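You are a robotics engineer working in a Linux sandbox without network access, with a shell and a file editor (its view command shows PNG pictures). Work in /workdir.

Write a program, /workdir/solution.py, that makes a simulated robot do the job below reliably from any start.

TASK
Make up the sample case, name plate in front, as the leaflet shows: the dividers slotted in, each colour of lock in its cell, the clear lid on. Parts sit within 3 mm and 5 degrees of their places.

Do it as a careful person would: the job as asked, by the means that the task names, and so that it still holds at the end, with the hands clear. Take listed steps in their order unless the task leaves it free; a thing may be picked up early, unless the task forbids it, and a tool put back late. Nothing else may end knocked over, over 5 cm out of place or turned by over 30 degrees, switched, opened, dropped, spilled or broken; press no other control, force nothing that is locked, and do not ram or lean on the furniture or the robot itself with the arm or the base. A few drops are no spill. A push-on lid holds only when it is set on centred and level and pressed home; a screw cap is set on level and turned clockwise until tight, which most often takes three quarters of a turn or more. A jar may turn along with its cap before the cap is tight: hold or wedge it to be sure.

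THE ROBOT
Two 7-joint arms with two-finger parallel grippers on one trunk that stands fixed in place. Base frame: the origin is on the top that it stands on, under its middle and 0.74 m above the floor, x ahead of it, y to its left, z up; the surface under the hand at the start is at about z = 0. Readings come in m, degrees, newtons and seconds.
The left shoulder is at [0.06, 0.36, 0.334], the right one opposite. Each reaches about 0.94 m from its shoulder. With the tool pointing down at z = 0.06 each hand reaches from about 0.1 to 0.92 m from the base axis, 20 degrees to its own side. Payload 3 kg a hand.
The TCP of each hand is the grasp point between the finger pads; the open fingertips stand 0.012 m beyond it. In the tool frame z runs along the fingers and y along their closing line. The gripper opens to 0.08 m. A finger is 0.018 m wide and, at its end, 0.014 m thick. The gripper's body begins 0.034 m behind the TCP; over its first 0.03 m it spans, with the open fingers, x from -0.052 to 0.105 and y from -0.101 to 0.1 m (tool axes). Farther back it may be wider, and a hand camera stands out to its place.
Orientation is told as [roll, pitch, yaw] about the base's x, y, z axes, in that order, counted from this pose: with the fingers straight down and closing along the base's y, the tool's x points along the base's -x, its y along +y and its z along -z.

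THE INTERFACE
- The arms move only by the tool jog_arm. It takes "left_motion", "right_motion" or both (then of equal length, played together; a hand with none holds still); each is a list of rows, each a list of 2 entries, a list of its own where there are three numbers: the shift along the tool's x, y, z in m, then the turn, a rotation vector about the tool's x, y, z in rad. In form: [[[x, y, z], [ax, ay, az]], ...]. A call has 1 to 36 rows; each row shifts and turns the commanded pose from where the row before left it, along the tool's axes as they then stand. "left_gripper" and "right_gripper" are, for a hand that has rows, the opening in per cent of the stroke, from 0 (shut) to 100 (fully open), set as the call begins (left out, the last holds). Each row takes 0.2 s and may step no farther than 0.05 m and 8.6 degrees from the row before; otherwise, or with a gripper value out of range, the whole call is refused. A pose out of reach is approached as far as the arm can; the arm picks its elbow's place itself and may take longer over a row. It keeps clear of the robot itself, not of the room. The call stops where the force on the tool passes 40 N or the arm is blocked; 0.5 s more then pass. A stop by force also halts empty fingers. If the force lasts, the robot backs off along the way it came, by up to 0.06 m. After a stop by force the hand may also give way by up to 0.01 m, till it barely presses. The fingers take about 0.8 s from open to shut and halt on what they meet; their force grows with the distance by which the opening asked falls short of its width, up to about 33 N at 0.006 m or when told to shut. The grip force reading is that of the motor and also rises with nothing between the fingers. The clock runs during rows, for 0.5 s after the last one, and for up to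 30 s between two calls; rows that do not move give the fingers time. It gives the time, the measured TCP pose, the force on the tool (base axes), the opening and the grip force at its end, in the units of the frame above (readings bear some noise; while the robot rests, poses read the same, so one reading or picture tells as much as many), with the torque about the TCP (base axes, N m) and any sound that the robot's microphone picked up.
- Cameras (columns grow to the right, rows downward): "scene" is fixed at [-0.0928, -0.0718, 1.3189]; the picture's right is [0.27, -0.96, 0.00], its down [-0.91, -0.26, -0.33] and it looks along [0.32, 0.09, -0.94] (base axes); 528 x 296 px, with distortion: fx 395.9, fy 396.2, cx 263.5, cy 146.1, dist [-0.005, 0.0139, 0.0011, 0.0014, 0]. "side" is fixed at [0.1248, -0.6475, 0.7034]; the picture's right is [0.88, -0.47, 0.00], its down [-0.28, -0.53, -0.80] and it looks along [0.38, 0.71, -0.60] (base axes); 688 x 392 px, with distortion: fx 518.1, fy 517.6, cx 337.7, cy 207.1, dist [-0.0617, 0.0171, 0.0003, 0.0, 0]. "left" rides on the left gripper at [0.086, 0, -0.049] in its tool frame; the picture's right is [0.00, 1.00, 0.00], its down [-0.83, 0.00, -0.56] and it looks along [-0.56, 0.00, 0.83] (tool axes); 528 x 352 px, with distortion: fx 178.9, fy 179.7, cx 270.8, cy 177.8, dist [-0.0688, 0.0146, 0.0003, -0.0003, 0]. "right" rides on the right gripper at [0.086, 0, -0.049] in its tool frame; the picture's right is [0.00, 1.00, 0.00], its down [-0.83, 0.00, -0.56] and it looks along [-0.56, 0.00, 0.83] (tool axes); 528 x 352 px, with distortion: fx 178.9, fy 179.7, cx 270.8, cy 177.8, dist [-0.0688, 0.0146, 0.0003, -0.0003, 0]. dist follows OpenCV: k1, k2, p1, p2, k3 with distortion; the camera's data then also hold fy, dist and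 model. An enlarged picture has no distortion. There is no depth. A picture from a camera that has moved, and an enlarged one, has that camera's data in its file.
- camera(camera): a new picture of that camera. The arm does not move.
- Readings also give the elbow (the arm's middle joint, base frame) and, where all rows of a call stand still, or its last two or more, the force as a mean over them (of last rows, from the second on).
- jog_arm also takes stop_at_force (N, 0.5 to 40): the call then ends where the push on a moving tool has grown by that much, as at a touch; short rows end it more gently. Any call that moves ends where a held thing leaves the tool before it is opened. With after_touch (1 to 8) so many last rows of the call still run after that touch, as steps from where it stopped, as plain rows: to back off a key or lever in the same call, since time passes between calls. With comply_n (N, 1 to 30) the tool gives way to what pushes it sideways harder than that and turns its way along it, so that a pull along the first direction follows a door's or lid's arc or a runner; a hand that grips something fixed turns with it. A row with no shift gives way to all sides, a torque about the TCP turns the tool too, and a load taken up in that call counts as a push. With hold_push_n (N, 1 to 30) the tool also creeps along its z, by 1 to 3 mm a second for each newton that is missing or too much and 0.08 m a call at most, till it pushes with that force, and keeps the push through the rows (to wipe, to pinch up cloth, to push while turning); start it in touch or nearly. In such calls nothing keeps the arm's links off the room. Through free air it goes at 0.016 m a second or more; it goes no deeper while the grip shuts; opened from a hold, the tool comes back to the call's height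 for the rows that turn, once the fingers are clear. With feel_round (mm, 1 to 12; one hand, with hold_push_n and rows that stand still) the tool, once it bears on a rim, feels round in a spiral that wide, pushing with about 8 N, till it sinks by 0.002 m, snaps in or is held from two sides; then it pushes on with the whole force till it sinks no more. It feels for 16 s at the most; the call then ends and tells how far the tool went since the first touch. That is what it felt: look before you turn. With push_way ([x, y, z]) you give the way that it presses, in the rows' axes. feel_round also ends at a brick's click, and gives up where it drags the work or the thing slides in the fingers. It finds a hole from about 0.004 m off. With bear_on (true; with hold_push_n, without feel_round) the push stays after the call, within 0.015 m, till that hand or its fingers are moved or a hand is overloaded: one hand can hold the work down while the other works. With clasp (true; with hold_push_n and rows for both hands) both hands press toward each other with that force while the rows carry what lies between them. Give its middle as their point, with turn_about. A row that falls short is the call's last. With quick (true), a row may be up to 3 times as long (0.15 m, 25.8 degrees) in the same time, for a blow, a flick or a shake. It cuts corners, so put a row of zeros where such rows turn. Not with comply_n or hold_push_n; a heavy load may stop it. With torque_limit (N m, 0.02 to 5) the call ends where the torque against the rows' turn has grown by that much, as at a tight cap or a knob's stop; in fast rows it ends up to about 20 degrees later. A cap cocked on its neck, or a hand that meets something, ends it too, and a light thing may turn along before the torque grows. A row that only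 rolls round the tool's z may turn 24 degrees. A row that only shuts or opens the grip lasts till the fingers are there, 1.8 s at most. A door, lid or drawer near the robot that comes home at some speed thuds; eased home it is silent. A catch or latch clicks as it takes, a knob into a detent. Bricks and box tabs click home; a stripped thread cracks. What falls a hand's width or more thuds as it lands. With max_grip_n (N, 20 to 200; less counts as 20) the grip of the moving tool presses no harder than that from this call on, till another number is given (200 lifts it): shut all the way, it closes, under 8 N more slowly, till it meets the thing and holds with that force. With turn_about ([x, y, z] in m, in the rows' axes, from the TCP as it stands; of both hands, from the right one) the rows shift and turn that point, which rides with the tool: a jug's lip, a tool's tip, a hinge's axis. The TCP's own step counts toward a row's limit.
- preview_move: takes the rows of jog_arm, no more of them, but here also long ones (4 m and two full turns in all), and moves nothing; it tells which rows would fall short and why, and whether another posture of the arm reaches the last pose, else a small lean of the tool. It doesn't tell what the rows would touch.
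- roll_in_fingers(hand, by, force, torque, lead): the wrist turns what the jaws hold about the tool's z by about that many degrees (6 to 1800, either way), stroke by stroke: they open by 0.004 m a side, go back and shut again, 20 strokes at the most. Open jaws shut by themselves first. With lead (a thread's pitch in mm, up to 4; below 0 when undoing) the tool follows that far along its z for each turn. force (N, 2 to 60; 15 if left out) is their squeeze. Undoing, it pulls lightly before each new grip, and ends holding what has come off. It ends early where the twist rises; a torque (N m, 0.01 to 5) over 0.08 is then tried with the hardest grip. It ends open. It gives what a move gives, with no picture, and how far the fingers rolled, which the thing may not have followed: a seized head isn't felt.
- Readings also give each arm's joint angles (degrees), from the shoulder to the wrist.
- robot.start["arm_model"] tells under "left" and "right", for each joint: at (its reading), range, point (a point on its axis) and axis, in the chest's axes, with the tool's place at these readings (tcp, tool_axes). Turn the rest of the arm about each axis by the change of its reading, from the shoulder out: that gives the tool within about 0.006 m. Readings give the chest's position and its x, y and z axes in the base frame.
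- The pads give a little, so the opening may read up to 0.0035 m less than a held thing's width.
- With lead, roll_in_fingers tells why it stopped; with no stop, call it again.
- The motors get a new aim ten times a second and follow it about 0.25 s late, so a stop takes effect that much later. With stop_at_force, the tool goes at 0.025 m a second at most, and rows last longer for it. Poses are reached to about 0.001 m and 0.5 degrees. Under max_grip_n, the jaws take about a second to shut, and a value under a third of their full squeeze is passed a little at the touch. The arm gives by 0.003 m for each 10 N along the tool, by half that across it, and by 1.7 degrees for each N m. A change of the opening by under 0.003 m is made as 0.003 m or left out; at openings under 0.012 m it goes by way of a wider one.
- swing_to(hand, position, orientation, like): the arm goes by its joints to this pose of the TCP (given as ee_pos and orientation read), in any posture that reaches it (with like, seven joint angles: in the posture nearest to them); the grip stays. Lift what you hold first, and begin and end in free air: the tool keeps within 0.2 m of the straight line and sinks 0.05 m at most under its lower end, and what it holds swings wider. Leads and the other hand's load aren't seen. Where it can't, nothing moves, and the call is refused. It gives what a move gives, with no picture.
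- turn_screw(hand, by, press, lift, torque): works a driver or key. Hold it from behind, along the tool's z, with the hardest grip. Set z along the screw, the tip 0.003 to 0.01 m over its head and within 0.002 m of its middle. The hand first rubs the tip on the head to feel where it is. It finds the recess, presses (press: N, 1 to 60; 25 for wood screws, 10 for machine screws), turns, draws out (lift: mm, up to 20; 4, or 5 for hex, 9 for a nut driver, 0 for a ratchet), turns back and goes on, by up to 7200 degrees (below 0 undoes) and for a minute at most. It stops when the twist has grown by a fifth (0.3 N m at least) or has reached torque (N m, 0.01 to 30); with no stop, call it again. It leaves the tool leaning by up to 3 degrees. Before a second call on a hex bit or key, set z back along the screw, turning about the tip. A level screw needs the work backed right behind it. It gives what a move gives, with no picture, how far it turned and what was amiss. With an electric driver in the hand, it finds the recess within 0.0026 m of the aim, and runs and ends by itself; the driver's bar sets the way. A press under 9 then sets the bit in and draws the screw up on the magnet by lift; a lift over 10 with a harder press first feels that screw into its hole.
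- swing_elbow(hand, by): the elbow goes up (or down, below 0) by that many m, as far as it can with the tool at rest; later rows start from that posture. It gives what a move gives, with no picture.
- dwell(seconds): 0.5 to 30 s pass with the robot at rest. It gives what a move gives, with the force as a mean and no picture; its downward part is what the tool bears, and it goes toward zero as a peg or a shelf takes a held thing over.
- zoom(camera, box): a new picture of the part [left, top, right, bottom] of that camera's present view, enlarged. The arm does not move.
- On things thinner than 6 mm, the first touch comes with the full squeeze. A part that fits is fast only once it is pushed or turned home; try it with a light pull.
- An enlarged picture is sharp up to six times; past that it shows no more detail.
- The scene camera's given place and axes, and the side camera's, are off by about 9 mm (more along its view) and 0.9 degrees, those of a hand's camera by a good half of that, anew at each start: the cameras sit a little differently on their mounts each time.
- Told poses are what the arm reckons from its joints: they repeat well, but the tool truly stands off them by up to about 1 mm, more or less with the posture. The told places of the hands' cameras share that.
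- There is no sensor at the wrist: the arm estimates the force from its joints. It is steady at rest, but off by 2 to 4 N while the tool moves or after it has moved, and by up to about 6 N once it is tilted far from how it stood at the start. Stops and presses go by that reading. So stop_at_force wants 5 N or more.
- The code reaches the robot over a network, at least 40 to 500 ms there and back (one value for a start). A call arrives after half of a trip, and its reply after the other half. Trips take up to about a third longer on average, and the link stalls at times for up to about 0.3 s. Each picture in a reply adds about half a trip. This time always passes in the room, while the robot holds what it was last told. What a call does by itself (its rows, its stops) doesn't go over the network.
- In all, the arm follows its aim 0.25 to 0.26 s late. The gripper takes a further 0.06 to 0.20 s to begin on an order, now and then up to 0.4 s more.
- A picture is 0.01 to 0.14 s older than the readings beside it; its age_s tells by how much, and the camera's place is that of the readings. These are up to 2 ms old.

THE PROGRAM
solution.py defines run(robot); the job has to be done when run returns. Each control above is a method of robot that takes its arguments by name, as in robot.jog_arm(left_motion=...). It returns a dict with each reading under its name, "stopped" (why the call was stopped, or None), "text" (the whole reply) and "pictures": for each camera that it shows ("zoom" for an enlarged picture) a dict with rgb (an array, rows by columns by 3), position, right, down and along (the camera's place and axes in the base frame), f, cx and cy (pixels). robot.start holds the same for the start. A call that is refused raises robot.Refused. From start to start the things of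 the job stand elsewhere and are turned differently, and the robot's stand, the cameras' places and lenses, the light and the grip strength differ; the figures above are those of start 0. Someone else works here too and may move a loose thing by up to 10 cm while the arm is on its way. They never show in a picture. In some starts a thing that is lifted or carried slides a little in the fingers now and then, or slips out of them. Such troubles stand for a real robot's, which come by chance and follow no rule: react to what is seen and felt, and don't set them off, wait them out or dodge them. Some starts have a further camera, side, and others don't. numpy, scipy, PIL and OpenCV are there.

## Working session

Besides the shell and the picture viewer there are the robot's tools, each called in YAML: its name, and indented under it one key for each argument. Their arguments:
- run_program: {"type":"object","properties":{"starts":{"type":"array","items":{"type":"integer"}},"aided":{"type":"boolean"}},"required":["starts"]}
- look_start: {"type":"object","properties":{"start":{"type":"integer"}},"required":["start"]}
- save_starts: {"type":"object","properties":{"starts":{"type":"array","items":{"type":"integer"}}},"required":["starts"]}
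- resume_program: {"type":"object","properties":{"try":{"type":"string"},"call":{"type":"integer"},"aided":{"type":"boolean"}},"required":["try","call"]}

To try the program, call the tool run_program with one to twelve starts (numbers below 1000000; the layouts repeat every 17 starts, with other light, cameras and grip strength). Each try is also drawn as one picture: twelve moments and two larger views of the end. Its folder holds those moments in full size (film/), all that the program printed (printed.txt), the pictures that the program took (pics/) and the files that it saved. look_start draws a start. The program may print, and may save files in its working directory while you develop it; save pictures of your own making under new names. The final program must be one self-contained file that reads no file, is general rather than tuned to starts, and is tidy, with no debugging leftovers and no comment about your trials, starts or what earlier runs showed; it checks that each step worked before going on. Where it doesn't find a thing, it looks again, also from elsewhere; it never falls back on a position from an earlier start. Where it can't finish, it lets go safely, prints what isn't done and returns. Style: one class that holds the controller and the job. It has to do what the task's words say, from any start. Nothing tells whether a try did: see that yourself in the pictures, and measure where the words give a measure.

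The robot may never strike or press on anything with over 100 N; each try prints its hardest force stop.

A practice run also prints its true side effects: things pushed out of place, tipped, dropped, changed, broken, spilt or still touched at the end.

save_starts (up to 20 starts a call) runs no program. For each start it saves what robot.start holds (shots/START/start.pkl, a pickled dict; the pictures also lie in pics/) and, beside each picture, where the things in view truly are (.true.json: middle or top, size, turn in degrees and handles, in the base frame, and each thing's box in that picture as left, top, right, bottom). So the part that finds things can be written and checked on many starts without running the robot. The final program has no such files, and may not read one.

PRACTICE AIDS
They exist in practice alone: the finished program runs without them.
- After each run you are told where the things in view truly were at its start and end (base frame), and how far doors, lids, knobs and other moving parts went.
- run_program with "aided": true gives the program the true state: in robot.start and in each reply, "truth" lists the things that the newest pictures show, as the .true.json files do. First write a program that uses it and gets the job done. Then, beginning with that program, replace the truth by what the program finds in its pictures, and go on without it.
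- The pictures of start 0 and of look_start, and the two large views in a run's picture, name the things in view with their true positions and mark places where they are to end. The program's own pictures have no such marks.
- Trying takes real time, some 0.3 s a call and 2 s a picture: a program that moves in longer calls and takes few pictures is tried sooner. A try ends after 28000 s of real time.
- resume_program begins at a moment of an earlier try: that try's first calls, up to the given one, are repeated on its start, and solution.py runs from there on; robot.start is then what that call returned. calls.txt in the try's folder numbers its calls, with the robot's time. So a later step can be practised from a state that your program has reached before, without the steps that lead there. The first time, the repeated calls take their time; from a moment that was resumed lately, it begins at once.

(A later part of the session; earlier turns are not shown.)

View /workdir/runs/065_start146/film.png

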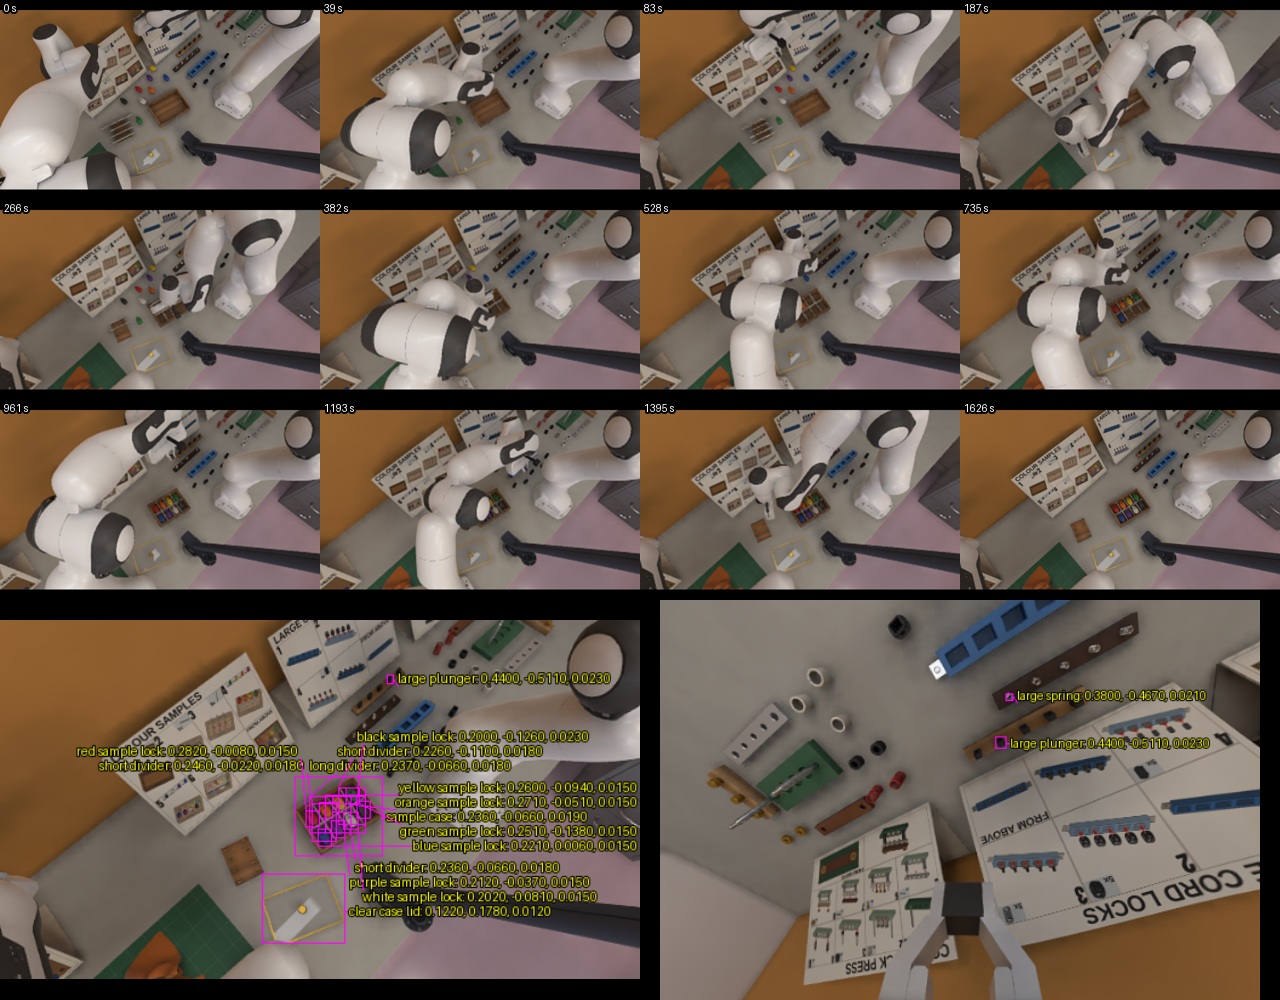

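```bash
cd /workdir && sed -n 1,560p solution.py
```

```text
"""Makes up the sample case: dividers slotted in, each lock in its cell, the lid on.

Lengths are in metres, angles in degrees, poses are 4 x 4 matrices in the base frame.
A hand's frame has the TCP at its origin, z up the fingers, y along their closing
line and x away from the hand's camera. A thing's frame has its origin in the middle
of its underside. Its x points away from the name plate (case, lid), along the strip
(divider), toward the long divider (rack) or toward the plunger (lock).
"""
import itertools
from contextlib import suppress
from functools import partial
from types import SimpleNamespace

import cv2
import numpy as np
from scipy.ndimage import gaussian_filter1d, maximum_filter1d
from scipy.optimize import least_squares
from scipy.spatial.transform import Rotation

inv, norm = np.linalg.inv, np.linalg.norm

# The robot.
SIDE = {"left": 1, "right": -1}
OTHER = {"left": "right", "right": "left"}
SHOULDER = np.array([0.06, 0.36])
WRIST_MIDDLE = -45.0
TO_TOOL = np.array([-1.0, 1.0, -1.0])
CAMERA = np.array([[0, 0.82659, 0.5628, -0.086], [1, 0, 0, 0],
                   [0, 0.5628, -0.82659, 0.049], [0, 0, 0, 1]])
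STROKE, EMPTY, FINGERTIP = 0.08, 0.0009, 0.012

# The parts, as half sizes and heights.
CASE, RIM, LINING = (0.070, 0.098), (0.066, 0.094), (0.060, 0.088)
CASE_TOP, LEDGE, FLOOR = 0.038, 0.031, 0.006
SLOT_PITCH, ROW_OFFSET = 0.04475, 0.03075
LONG, SHORT, STRIP, STRIP_TOP = 0.0915, 0.0635, 0.0015, 0.024
RACK, RACK_TOP = (0.056, 0.040), 0.005
LID, LID_FRAME, LID_TOP, PANE_TOP, KNOB_TOP = (0.063, 0.091), 0.004, 0.0042, 0.0032, 0.023
LID_FOOTPRINT = [[(-LID[0], -LID[1], -1), (*LID, 1)]]
LOCK_TOP, LOCK_SIDE_TOP, LOCK_MIDDLE = 0.0184, 0.028, -0.0045
LOCK_FOOTPRINT = [[(-0.0236, -0.013, -1), (0.0236, 0.013, 1)]]
LOCK_X = np.array([-23.6, -22.1, -20.1, -16.6, -11.6, -5.6, 0.4, 6.4, 12.4]) / 1000
LOCK_HALF_WIDTH = np.array([7.9, 10.1, 11.7, 13.2, 14.3, 14.8, 14.5, 13.4, 11.3]) / 1000
LOCK_HALF_HEIGHT = np.array([6.5, 8.0, 8.7, 9.1, 9.2, 9.2, 9.2, 9.0, 8.2]) / 1000

RACK_SLOTS = (-0.048, -0.016, 0.016, 0.048)
HUES = {"red": 0, "orange": 21, "yellow": 47, "green": 133, "blue": 225, "purple": 267}

# What the leaflet shows, as seen from the name plate: the back row, then the front row.
PLAN = ("red", "orange", "yellow", "green", "blue", "purple", "white", "black")

# The leaflets lean back behind the parts, and a wall stands behind them.
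LEAFLET_SLOPE, LEAFLET_DEPTH = 0.53, 0.17

# How the hands work.
HAND_OUTLINE = np.array([(x, side * y, z) for side in (1, -1) for x, y, z in (
    (0.046, 0.012, 0.034), (0.012, 0.096, 0.034), (-0.012, 0.096, 0.034), (-0.105, 0.03, 0.034),
    (0.03, 0.055, 0.034), (-0.06, 0.05, 0.034), (0.009, 0.033, -FINGERTIP),
    (0.06, 0.04, 0.11), (0.06, 0.04, 0.2), (0.05, 0.05, 0.3), (-0.05, 0.05, 0.3))])
CRUISE, LID_CRUISE, HOVER, PRESS = 0.075, 0.13, 0.056, 0.0025
READY, PARKED = (0.54, -55, 0.13), (0.38, 30, 0.34)
MEETING, HANDS_APART = (0.43, 0.0, 0.28), 0.104
LOOKOUTS = ((0.39, -0.06), (0.39, 0.2), (0.28, 0.08), (0.28, -0.15), (0.3, 0.33), (0.39, -0.3))


# ---------------------------------------------------------------- geometry

def frame(x=0.0, y=0.0, z=0.0, yaw=0.0, pitch=0.0, roll=0.0):
    pose = np.eye(4)
    pose[:3, :3] = Rotation.from_euler("xyz", [roll, pitch, yaw], degrees=True).as_matrix()
    pose[:3, 3] = x, y, z
    return pose


def place(pose, points):
    return np.asarray(points, float) @ pose[:3, :3].T + pose[:3, 3]


def wrap(angle, period=360.0):
    return (angle + period / 2) % period - period / 2


def yaw_of(pose):
    return np.degrees(np.arctan2(pose[1, 0], pose[0, 0]))


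def tilt_of(pose):
    return np.degrees(np.arccos(np.clip(pose[2, 2], -1, 1)))


def level(pose, z=0.0):
    return frame(pose[0, 3], pose[1, 3], z, yaw_of(pose))


def raised(pose, dz):
    return frame(z=dz) @ pose


def apart(a, b):
    """The distance and the angle between two poses."""
    turn = Rotation.from_matrix(a[:3, :3].T @ b[:3, :3])
    return norm(a[:3, 3] - b[:3, 3]), np.degrees(turn.magnitude())


def near(a, b, distance, angle=180):
    return bool(np.all(np.less_equal(apart(a, b), (distance, angle))))


def straight(a, b, step):
    """Poses that lead from a to b in a straight line."""
    distance, angle = apart(a, b)
    count = int(max(distance / step, angle / min(8.0, step * 800))) + 1
    turn = Rotation.from_matrix(a[:3, :3].T @ b[:3, :3]).as_rotvec()
    poses = []
    for share in np.arange(1, count + 1) / count:
        pose = np.eye(4)
        pose[:3, :3] = a[:3, :3] @ Rotation.from_rotvec(turn * share).as_matrix()
        pose[:3, 3] = a[:3, 3] + share * (b[:3, 3] - a[:3, 3])
        poses.append(pose)
    return poses


def polar(hand, pose):
    """Radius and bearing from the shoulder, height, wrist turn, pitch and roll."""
    dx, dy = pose[:2, 3] - SHOULDER * [1, SIDE[hand]]
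    bearing = np.degrees(np.arctan2(dy, dx))
    roll, pitch, yaw = Rotation.from_matrix(pose[:3, :3]).as_euler("xyz", degrees=True)
    wrist = wrap(SIDE[hand] * (yaw - bearing) - WRIST_MIDDLE) + WRIST_MIDDLE
    return np.array([np.hypot(dx, dy), bearing, pose[2, 3], wrist, pitch, roll])


def from_polar(hand, radius, bearing, z, wrist, pitch, roll):
    x, y = SHOULDER * [1, SIDE[hand]] + frame(yaw=bearing)[:2, 0] * radius
    return frame(x, y, z, bearing + SIDE[hand] * wrist, pitch, roll)


def resting_pose(hand, rest):
    radius, outward, z = rest
    return from_polar(hand, radius, SIDE[hand] * outward, z, 0, 0, 0)


# ---------------------------------------------------------------- pictures

def project(view, points):
    local = place(inv(view.eye), points)
    return local[..., :2] / np.maximum(local[..., 2:], 1e-3) * view.f + view.centre


def sample(image, pixels, outside=None):
    border = cv2.BORDER_REPLICATE if outside is None else cv2.BORDER_CONSTANT
    return cv2.remap(image, pixels.astype(np.float32), None, cv2.INTER_LINEAR,
                     borderMode=border, borderValue=outside or 0)


def ramp(value, zero, one):
    return np.clip((value - zero) / (one - zero), 0, 1).astype(np.float32)


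def table_colour(rgb):
    """The colour of the grey table, which fills much of a wide picture."""
    pixels = cv2.blur(rgb, (5, 5))[::3, ::3].reshape(-1, 3)
    colour = np.median(pixels, 0)
    for limit in (0.25, 0.12, 0.06):
        shade = pixels / colour
        tint = np.ptp(shade, axis=1) / (shade.max(1) + 1e-3) + (shade.max(1) < 0.5)
        colour = np.median(pixels[tint <= max(limit, np.quantile(tint, 0.1))], 0)
    return colour


def hsv(rgb):
    return cv2.split(cv2.cvtColor(cv2.GaussianBlur(rgb, (0, 0), 0.8), cv2.COLOR_RGB2HSV))


def hidden(points, eye, boxes):
    """Which points the boxes (lowest and highest corner) hide from the eye."""
    boxes = np.asarray(boxes, float)
    ray = (eye - points + 1e-12)[:, None]
    a = (boxes[:, 0] + 2e-4 - points[:, None]) / ray
    b = (boxes[:, 1] - 2e-4 - points[:, None]) / ray
    enter, leave = np.minimum(a, b).max(2), np.maximum(a, b).min(2)
    return ((enter < leave) & (leave > 0) & (enter < 1)).any(1)


def hand_boxes(opening):
    """The fingertips, the fingers above them and the gripper's body."""
    boxes = [[(-0.026, -0.102, 0.036), (0.052, 0.102, 0.13)]]
    for x, inner, outer, low, high in ((0.0095, 0, 0.0147, -FINGERTIP, 0.007),
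                                       (0.0105, 0.008, 0.022, 0.007, 0.016),
                                       (0.011, 0.012, 0.036, 0.016, 0.036)):
        for side in (1, -1):
            y = sorted(side * (opening / 2 + np.array([inner, outer])))
            boxes.append([(-x, y[0], low), (x, y[1], high)])
    return np.array(boxes)


def in_sight(view, points):
    """Which points lie in the picture and behind none of the view's screens."""
    pixels = project(view, points)
    seen = ((pixels > 3) & (pixels < np.array(view.rgb.shape[1::-1]) - 4)).all(1)
    for pose, boxes in view.screens:
        seen &= ~hidden(place(inv(pose), points), place(inv(pose), view.eye[:3, 3]), boxes)
    return seen


# ---------------------------------------------------------------- edge models
# A model gives, for an eye in the thing's frame, rows of a point and the edge's way there.

def stroke(corners, spacing=0.005, closed=False):
    corners = np.asarray(corners, float)
    ends = np.roll(corners, -1, 0)
    rows = []
    for a, b in zip(corners, ends if closed else ends[:-1]):
        count = max(1, round(norm(b - a) / spacing))
        shares = (np.arange(count)[:, None] + 0.5) / count
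        rows.append(np.c_[a + shares * (b - a), np.tile((b - a) / norm(b - a), (count, 1))])
    return np.vstack(rows)


def rectangle(half, z, spacing=0.005):
    x, y = half
    return stroke([(x, -y, z), (x, y, z), (-x, y, z), (-x, -y, z)], spacing, True)


def circle(x, radius, z, count):
    turn = np.linspace(0, 2 * np.pi, count, endpoint=False)
    cos, sin = np.cos(turn), np.sin(turn)
    return np.c_[x + radius * cos, radius * sin, 0 * turn + z, -sin, cos, 0 * turn]


def reverse(rows):
    return rows * [1, 1, 1, -1, -1, -1]


def carried(model, pose):
    """The model of a thing that has this pose in another frame."""
    def rows(eye):
        points, ways = np.hsplit(model(place(inv(pose), eye)), 2)
        return np.c_[place(pose, points), ways @ pose[:3, :3].T]

    return rows


def case_walls():
    (x, y), boxes = CASE, []
    for (a, b), top in ((RIM, CASE_TOP), (LINING, LEDGE)):
        boxes += [[(-x, -y, 0), (x, -b, top)], [(-x, b, 0), (x, y, top)],
                  [(-x, -y, 0), (-a, y, top)], [(a, -y, 0), (x, y, top)]]
    return boxes


def case_outline(eye):
    corners = itertools.product((-CASE[0], CASE[0]), (-CASE[1], CASE[1]), (0, CASE_TOP))
    return outline(np.array(list(corners)), eye, 0.005)


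def case_model(eye):
    rows = np.vstack([rectangle(CASE, CASE_TOP, 0.005), rectangle(RIM, CASE_TOP, 0.008),
                      rectangle(LINING, LEDGE, 0.008), rectangle(CASE, 0.0005, 0.008)])
    return rows[~hidden(rows[:, :3], eye, case_walls())]


def lid_model(eye):
    """Both borders of the brass frame."""
    inner = reverse(rectangle(np.subtract(LID, LID_FRAME), LID_TOP))
    return np.vstack([rectangle(LID, LID_TOP), inner])


def divider_top(half, notched):
    """The bright upper face of a divider, but for a border that a narrow side face blurs."""
    cuts = [k * SLOT_PITCH + side for k in (-1, 0, 1) for side in (-0.0033, 0.0033)]
    ends = [-half] + (cuts if notched else []) + [half]
    rows, z = [], STRIP_TOP
    for a, b in zip(ends[::2], ends[1::2]):
        rows += [stroke([(a, -STRIP, z), (b, -STRIP, z)], 0.003),
                 stroke([(b, STRIP, z), (a, STRIP, z)], 0.003),
                 stroke([(b, -0.0005, z), (b, 0.0005, z)], 0.0002 if b == half else 0.001),
                 stroke([(a, 0.0005, z), (a, -0.0005, z)], 0.0002 if a == -half else 0.001)]
    rows = np.vstack(rows)

    def model(eye):
        slant = np.cross(eye - rows[:, :3], rows[:, 3:])[:, 2] / (eye[2] - z)
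        return rows[(slant < 0.008) | (slant > 0.15) | (rows[:, 3] == 0)]

    return model


def divider_outline(half):
    corners = np.array(list(itertools.product((-half, half), (-STRIP, STRIP), (0, STRIP_TOP))))
    return lambda eye: outline(corners, eye, 0.001)


def outline(corners, eye, spacing):
    """The outline of a convex body."""
    ahead = (corners.mean(0) - eye) / norm(corners.mean(0) - eye)
    across = np.linalg.svd(ahead[None])[2][1]
    flat = (corners - eye) @ np.c_[across, np.cross(across, ahead)]
    flat /= ((corners - eye) @ ahead)[:, None]
    flat *= norm(corners.mean(0) - eye)
    order = cv2.convexHull((flat * 1000).astype(np.float32), returnPoints=False)[:, 0]
    order = np.r_[order, order[0]]
    length = np.r_[0, np.cumsum(norm(np.diff(flat[order], axis=0), axis=1))]
    at = np.arange(spacing / 2, length[-1], spacing)
    ways = np.diff(corners[order], axis=0)[np.searchsorted(length, at) - 1]
    points = [np.interp(at, length, column) for column in corners[order].T]
    return np.c_[np.transpose(points), ways / norm(ways, axis=1)[:, None]]


# How a divider lies on its face, and how a lock stands on its side.
LYING = frame(0, STRIP_TOP / 2, STRIP, roll=90)
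ON_SIDE = frame(0, LOCK_TOP / 2, LOCK_SIDE_TOP / 2, roll=90)


def lock_body(points):
    """Below 1 for points inside the lock's rounded body."""
    x, y, z = np.moveaxis(points, -1, 0)
    width = np.interp(x, LOCK_X, LOCK_HALF_WIDTH, 1e-6, 1e-6)
    height = np.interp(x, LOCK_X, LOCK_HALF_HEIGHT, 1e-6, 1e-6)
    return abs(y / width) ** 3.5 + abs((z - 0.009) / height) ** 3.5


def lock_corners():
    """Corners of the lock's body and of its plunger."""
    turn = np.linspace(0, 2 * np.pi, 28, endpoint=False)[:, None]
    up = np.sign(np.sin(turn)) * abs(np.sin(turn)) ** (2 / 3.5)
    out = np.sign(np.cos(turn)) * (1 - abs(up) ** 3.5) ** (1 / 3.5)
    body = np.dstack([LOCK_X + 0 * turn, LOCK_HALF_WIDTH * out, 0.009 + LOCK_HALF_HEIGHT * up])
    plunger = [(x, side * y, 0.009 + 0.0052 * z) for side in (1, -1) for z in (-1, 1)
               for x, y in ((0.01, 0.0068), (0.021, 0.0068), (0.023, 0.0055), (0.0237, 0.001))]
    return body.reshape(-1, 3), np.array(plunger)


def lock_model(eye):
    """The outlines of the lock's body and plunger, the plunger's window and the cord hole."""
    body, plunger = lock_corners()
    rim = outline(body, eye, 0.0012)
    rim = rim[~hidden(rim[:, :3] * 2 - eye, eye, [[plunger.min(0), plunger.max(0)]])]
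    window = reverse(rectangle((0.0025, 0.0044), 0.0142, 0.002)) + [0.0175, 0, 0, 0, 0, 0]
    nose = np.vstack([outline(plunger, eye, 0.0012), window])
    rays = (eye - nose[:, :3]) / norm(eye - nose[:, :3], axis=1)[:, None]
    passed = nose[:, None, :3] + rays[:, None] * np.linspace(-0.04, 0.04, 81)[:, None]
    hole = reverse(circle(0.003, 0.0045, 0.018, 20))
    return np.vstack([rim, nose[lock_body(passed).min(1) > 1], hole])


# ---------------------------------------------------------------- fitting models to pictures
# A change of pose is a shift along and a turn about the thing's own x, y and z.

def changed(pose, change):
    step = np.eye(4)
    step[:3, :3] = Rotation.from_rotvec(change[3:], degrees=True).as_matrix()
    step[:3, 3] = change[:3]
    return pose @ step


def drawn(view, model, pose):
    """The model's points in sight, their pixels, normals and motion per change of pose."""
    rows = model(place(inv(pose), view.eye[:3, 3]))
    rows = rows[in_sight(view, place(pose, rows[:, :3]))]
    points = rows[:, :3]
    pixels = project(view, place(pose, points))
    ways = project(view, place(pose, points + 1e-4 * rows[:, 3:])) - pixels
    normals = np.c_[ways[:, 1], -ways[:, 0]] / (norm(ways, axis=1)[:, None] + 1e-12)
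    motion = [(project(view, place(changed(pose, change), points)) - pixels) / change.sum()
              for change in np.diag([1e-5] * 3 + [1e-2] * 3)]
    return points, pixels, normals, np.stack(motion, -1)


def pixels_per_mm(view, pose):
    return view.f / max(place(inv(view.eye), pose[:3, 3])[2], 0.03) / 1000


def nearest_edges(view, pixels, normals, reach, shade=None):
    """How far along each normal the picture has an edge, and whether it has one.

    With a shade (a picture of one channel), only edges at which that rises count.
    """
    steps = np.arange(-reach - 3, reach + 3.01, 0.5)
    lines = pixels[:, None] + steps[:, None] * normals[:, None]
    along = normals[:, None, ::-1] * [1, -1]
    image = view.rgb if shade is None else shade
    profile = np.mean([sample(image, lines + k * along) for k in range(-2, 3)], 0)
    slope = 2 * gaussian_filter1d(profile, 1.6, axis=1, order=1)
    if shade is None:
        slope = np.sqrt((slope ** 2).mean(2)) / (profile.mean((1, 2))[:, None] + 0.15)
    peak = (slope == maximum_filter1d(slope, 3, axis=1)) & (abs(steps) <= reach) & (slope > 0.012)
    merit = peak * np.minimum(slope, 0.15) * np.exp(-(steps / reach) ** 2)
    row, best = np.arange(len(pixels)), np.clip(merit.argmax(1), 1, len(steps) - 2)
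    a, b, c = (slope[row, best + k] for k in (-1, 0, 1))
    between = np.clip(0.25 * (a - c) / (a - 2 * b + c - 1e-9), -0.5, 0.5)
    return steps[best] + between, merit.max(1) > 0


def sweep(view, model, pose, spread, shade=None):
    """The pose within the spread at which the model lies best on the picture's edges."""
    _, pixels, normals, motion = drawn(view, model, pose)
    if len(pixels) < 12:
        return pose
    blur = max(0.8, 0.45 * pixels_per_mm(view, pose))
    image = cv2.GaussianBlur(np.log(view.rgb + 0.15) if shade is None else shade, (0, 0), blur)
    gx, gy = (cv2.Sobel(image, -1, k, 1 - k, ksize=1) * blur for k in (1, 0))
    nx, ny = normals.T
    if shade is None:
        field = np.dstack([(gx * gx).mean(2), (gx * gy).mean(2), (gy * gy).mean(2)])
        weights = np.float32(np.c_[nx * nx, 2 * nx * ny, ny * ny])
    else:
        field, weights = np.dstack([gx, gy]), np.float32(normals)
    speeds = np.quantile(abs(np.einsum("ni,nik->nk", normals, motion)), 0.97, axis=0)
    counts = np.asarray(spread) * speeds / (1.8 * blur)
    while np.prod(2 * np.round(counts) + 1) > 60000:
        counts *= 0.95
    axes = [np.linspace(-s, s, 2 * n + 1) if n else [0] for s, n in zip(spread, map(round, counts))]
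    changes = np.array(list(itertools.product(*axes)), np.float32)
    scores = []
    for part in np.array_split(changes, len(changes) // 4000 + 1):
        moved = np.float32(pixels) + np.tensordot(part, np.float32(motion), (1, 2))
        slope = np.maximum(np.einsum("cni,ni->cn", sample(field, moved, 0), weights), 0)
        slope = np.sqrt(slope) if shade is None else slope
        scores.append((slope / (slope + 0.12)).mean(1))
    return changed(pose, changes[np.concatenate(scores).argmax()].astype(float))


def fit(view, model, pose, spread, shade=None, loose=0):
    """The model's pose in the picture, and the share of its edges found there.

    The pose is sought within the spread; loose adds freedom for the fine fit alone.
    """
    pose = sweep(view, model, pose, spread, shade)
    scale = pixels_per_mm(view, pose)
    stiffness = 1 / (np.add(spread, loose) + 1e-7) ** 2
    close, total, share = max(0.7 if shade is None else 1.1, 0.35 * scale), np.zeros(6), 0.0
    for reach in (1.5, 1.5, 1.2, 1.0, 0.8, 0.8, 0.8):
        _, pixels, normals, motion = drawn(view, model, pose)
        if len(pixels) < 12:
            return pose, 0.0
        offsets, found = nearest_edges(view, pixels, normals, max(2.0, reach * scale), shade)
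        slopes = np.einsum("ni,nik->nk", normals, motion)
        change = np.zeros(6)
        for _ in range(4):
            weights = found / (close ** 2 / 2 + (offsets - slopes @ change) ** 2)
            change = np.linalg.solve(slopes.T * weights @ slopes + np.diag(stiffness),
                                     slopes.T * weights @ offsets - stiffness * total)
        pose, total = changed(pose, change), total + change
        share = np.mean(found & (abs(offsets - slopes @ change) < close))
    return pose, share


def on_table(shift, turn, height=0.0):
    """The spread of a thing that stays level."""
    return np.array([shift, shift, height, 0, 0, turn])


def solve_mount(views, poses):
    """The camera's mount and the case's pose that explain all views, and the worst misfit."""
    marks = np.array([(x * CASE[0], y * CASE[1], CASE_TOP) for x in (1, -1) for y in (1, -1)])
    seen = [project(view, place(pose, marks)) for view, pose in zip(views, poses)]

    def unpack(values):
        return (changed(CAMERA, values[:6] * ([0.001] * 3 + [1] * 3)),
                level(poses[0]) @ frame(*values[6:8] / 1000, yaw=values[8]))

    def misfit(values):
        mount, case = unpack(values)
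        tried = [SimpleNamespace(eye=v.hand @ mount, f=v.f, centre=v.centre) for v in views]
        errors = [project(v, place(case, marks)) - pixels for v, pixels in zip(tried, seen)]
        return np.r_[np.ravel(errors), values[:6] * ([0.02] * 3 + [1.0] * 3)]

    result = least_squares(misfit, np.zeros(9))
    return *unpack(result.x), abs(result.fun[:-6]).max()


def agreed_mount(views, poses):
    """The same from all the views or, where that is far better, from all but one."""
    fewer = min((solve_mount(*zip(*some))
                 for some in itertools.combinations(zip(views, poses), len(views) - 1)),
                key=lambda solution: solution[2])
    whole = solve_mount(views, poses)
    return whole if whole[2] < fewer[2] + 0.7 else fewer


# ---------------------------------------------------------------- finding things
# A shade tells for each pixel, from 0 to 1, how much it looks like some material.

def wood(view, deep=0.3):
    hue, saturation, _ = hsv(view.rgb)
    return ramp(abs(wrap(hue - 28)), 30, 20) * ramp(saturation, 0.1, deep)


def brass(view):
    hue, saturation, _ = hsv(view.rgb)
    return ramp(hue, 30, 35) * ramp(hue, 70, 62) * ramp(saturation, 0.1, 0.4)


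def pale(view):
    return np.log(view.rgb.min(2) + 0.15)


def dye(view, colour):
    hue, saturation, value = hsv(view.rgb)
    if colour == "black":
        return ramp(value, 0.7, 0.5) * ramp(saturation, 0.3, 0.2)
    if colour == "white":
        size = int(pixels_per_mm(view, level(view.hand)) * 36) + 1
        ground = cv2.morphologyEx(value, cv2.MORPH_OPEN, np.ones((size, size)))
        return ramp(value / np.maximum(ground, 0.85), 1.1, 1.3) * ramp(saturation, 0.2, 0.12)
    depth = (0.45, 0.7) if colour == "orange" else (0.12, 0.28)
    return ramp(abs(wrap(hue - HUES[colour])), 14, 8) * ramp(saturation * value, *depth)


def plan_view(view, image, around, reach, z, grain):
    """The image as seen from above at the height z, and the place of each of its pixels."""
    steps = np.arange(-round(reach / grain), round(reach / grain) + 1) * grain
    x, y = np.meshgrid(around[0] + steps, around[1] + steps, indexing="ij")
    points = np.dstack([x, y, 0 * x + z])
    seen = in_sight(view, points.reshape(-1, 3)).reshape(x.shape)
    return sample(image, project(view, points), 0) * seen, points


def scan(view, shade, z, pattern, yaws, grain=0.002, area=None):
    """Scores and poses of the best matches of a pattern of rectangles (sign, x, half sizes)."""
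    around, reach = area or view.area
    radius = max(np.hypot(abs(x) + a, b) for _, x, a, b in pattern)
    plan, points = plan_view(view, shade, around, reach + radius, z, grain)
    grid = plan_view(view, shade, (0, 0), radius, 0, grain)[1]
    scores = []
    for yaw in yaws:
        u, v, _ = np.moveaxis(place(frame(yaw=-yaw), grid), -1, 0)
        kernel = 0 * u
        for sign, x, a, b in pattern:
            cover = ramp(np.minimum(a - abs(u - x), b - abs(v)), -grain / 2, grain / 2)
            kernel += cover * (sign - kernel)
        kernel /= np.where(kernel > 0, kernel[kernel > 0].sum(), -kernel[kernel < 0].sum())
        scores.append(cv2.filter2D(plan, -1, np.float32(kernel)))
    turns = np.asarray(yaws)[np.argmax(scores, 0)]
    scores = np.max(scores, 0) * (abs(points[..., :2] - around[:2]).max(2) <= reach)
    matches = []
    while len(matches) < 8 and scores.max() > 0.2:
        best = np.unravel_index(scores.argmax(), scores.shape)
        matches.append((scores[best], frame(*points[best][:2], yaw=turns[best])))
        scores[norm(points - points[best], axis=2) < 0.7 * radius] = 0
    return matches


def fit_case(view, pose, spread, loose=0):
    """The case's pose, and how well wood ends at the worse of its two pairs of sides."""
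    pose = fit(view, case_outline, pose, spread, wood(view), loose)[0]
    pose = fit(view, case_model, pose, [0.002, 0.002, 0.004, 0, 0, 0], loose=spread + loose)[0]
    _, pixels, normals, motion = drawn(view, case_outline, pose)
    if len(pixels) < 12:
        return pose, 0.0
    step = normals * max(2.5, 2 * pixels_per_mm(view, pose))
    inside, outside = sample(wood(view, 0.7), np.array([pixels + step, pixels - step]))
    weights = np.einsum("ni,nik->nk", normals, motion)[:, :2] ** 2 + 1e-9
    weights /= weights.sum(1, keepdims=True)
    return pose, min((inside > 0.05 + 1.5 * outside) @ weights / np.maximum(weights.sum(0), 15))


def fit_lid(view, pose, spread, loose=0, model=lid_model):
    pose = sweep(view, model, pose, spread, brass(view))
    yellowness = view.rgb[..., 1] - view.rgb[..., 2]
    return fit(view, model, pose, np.zeros(6), yellowness, np.add(spread, loose))
```

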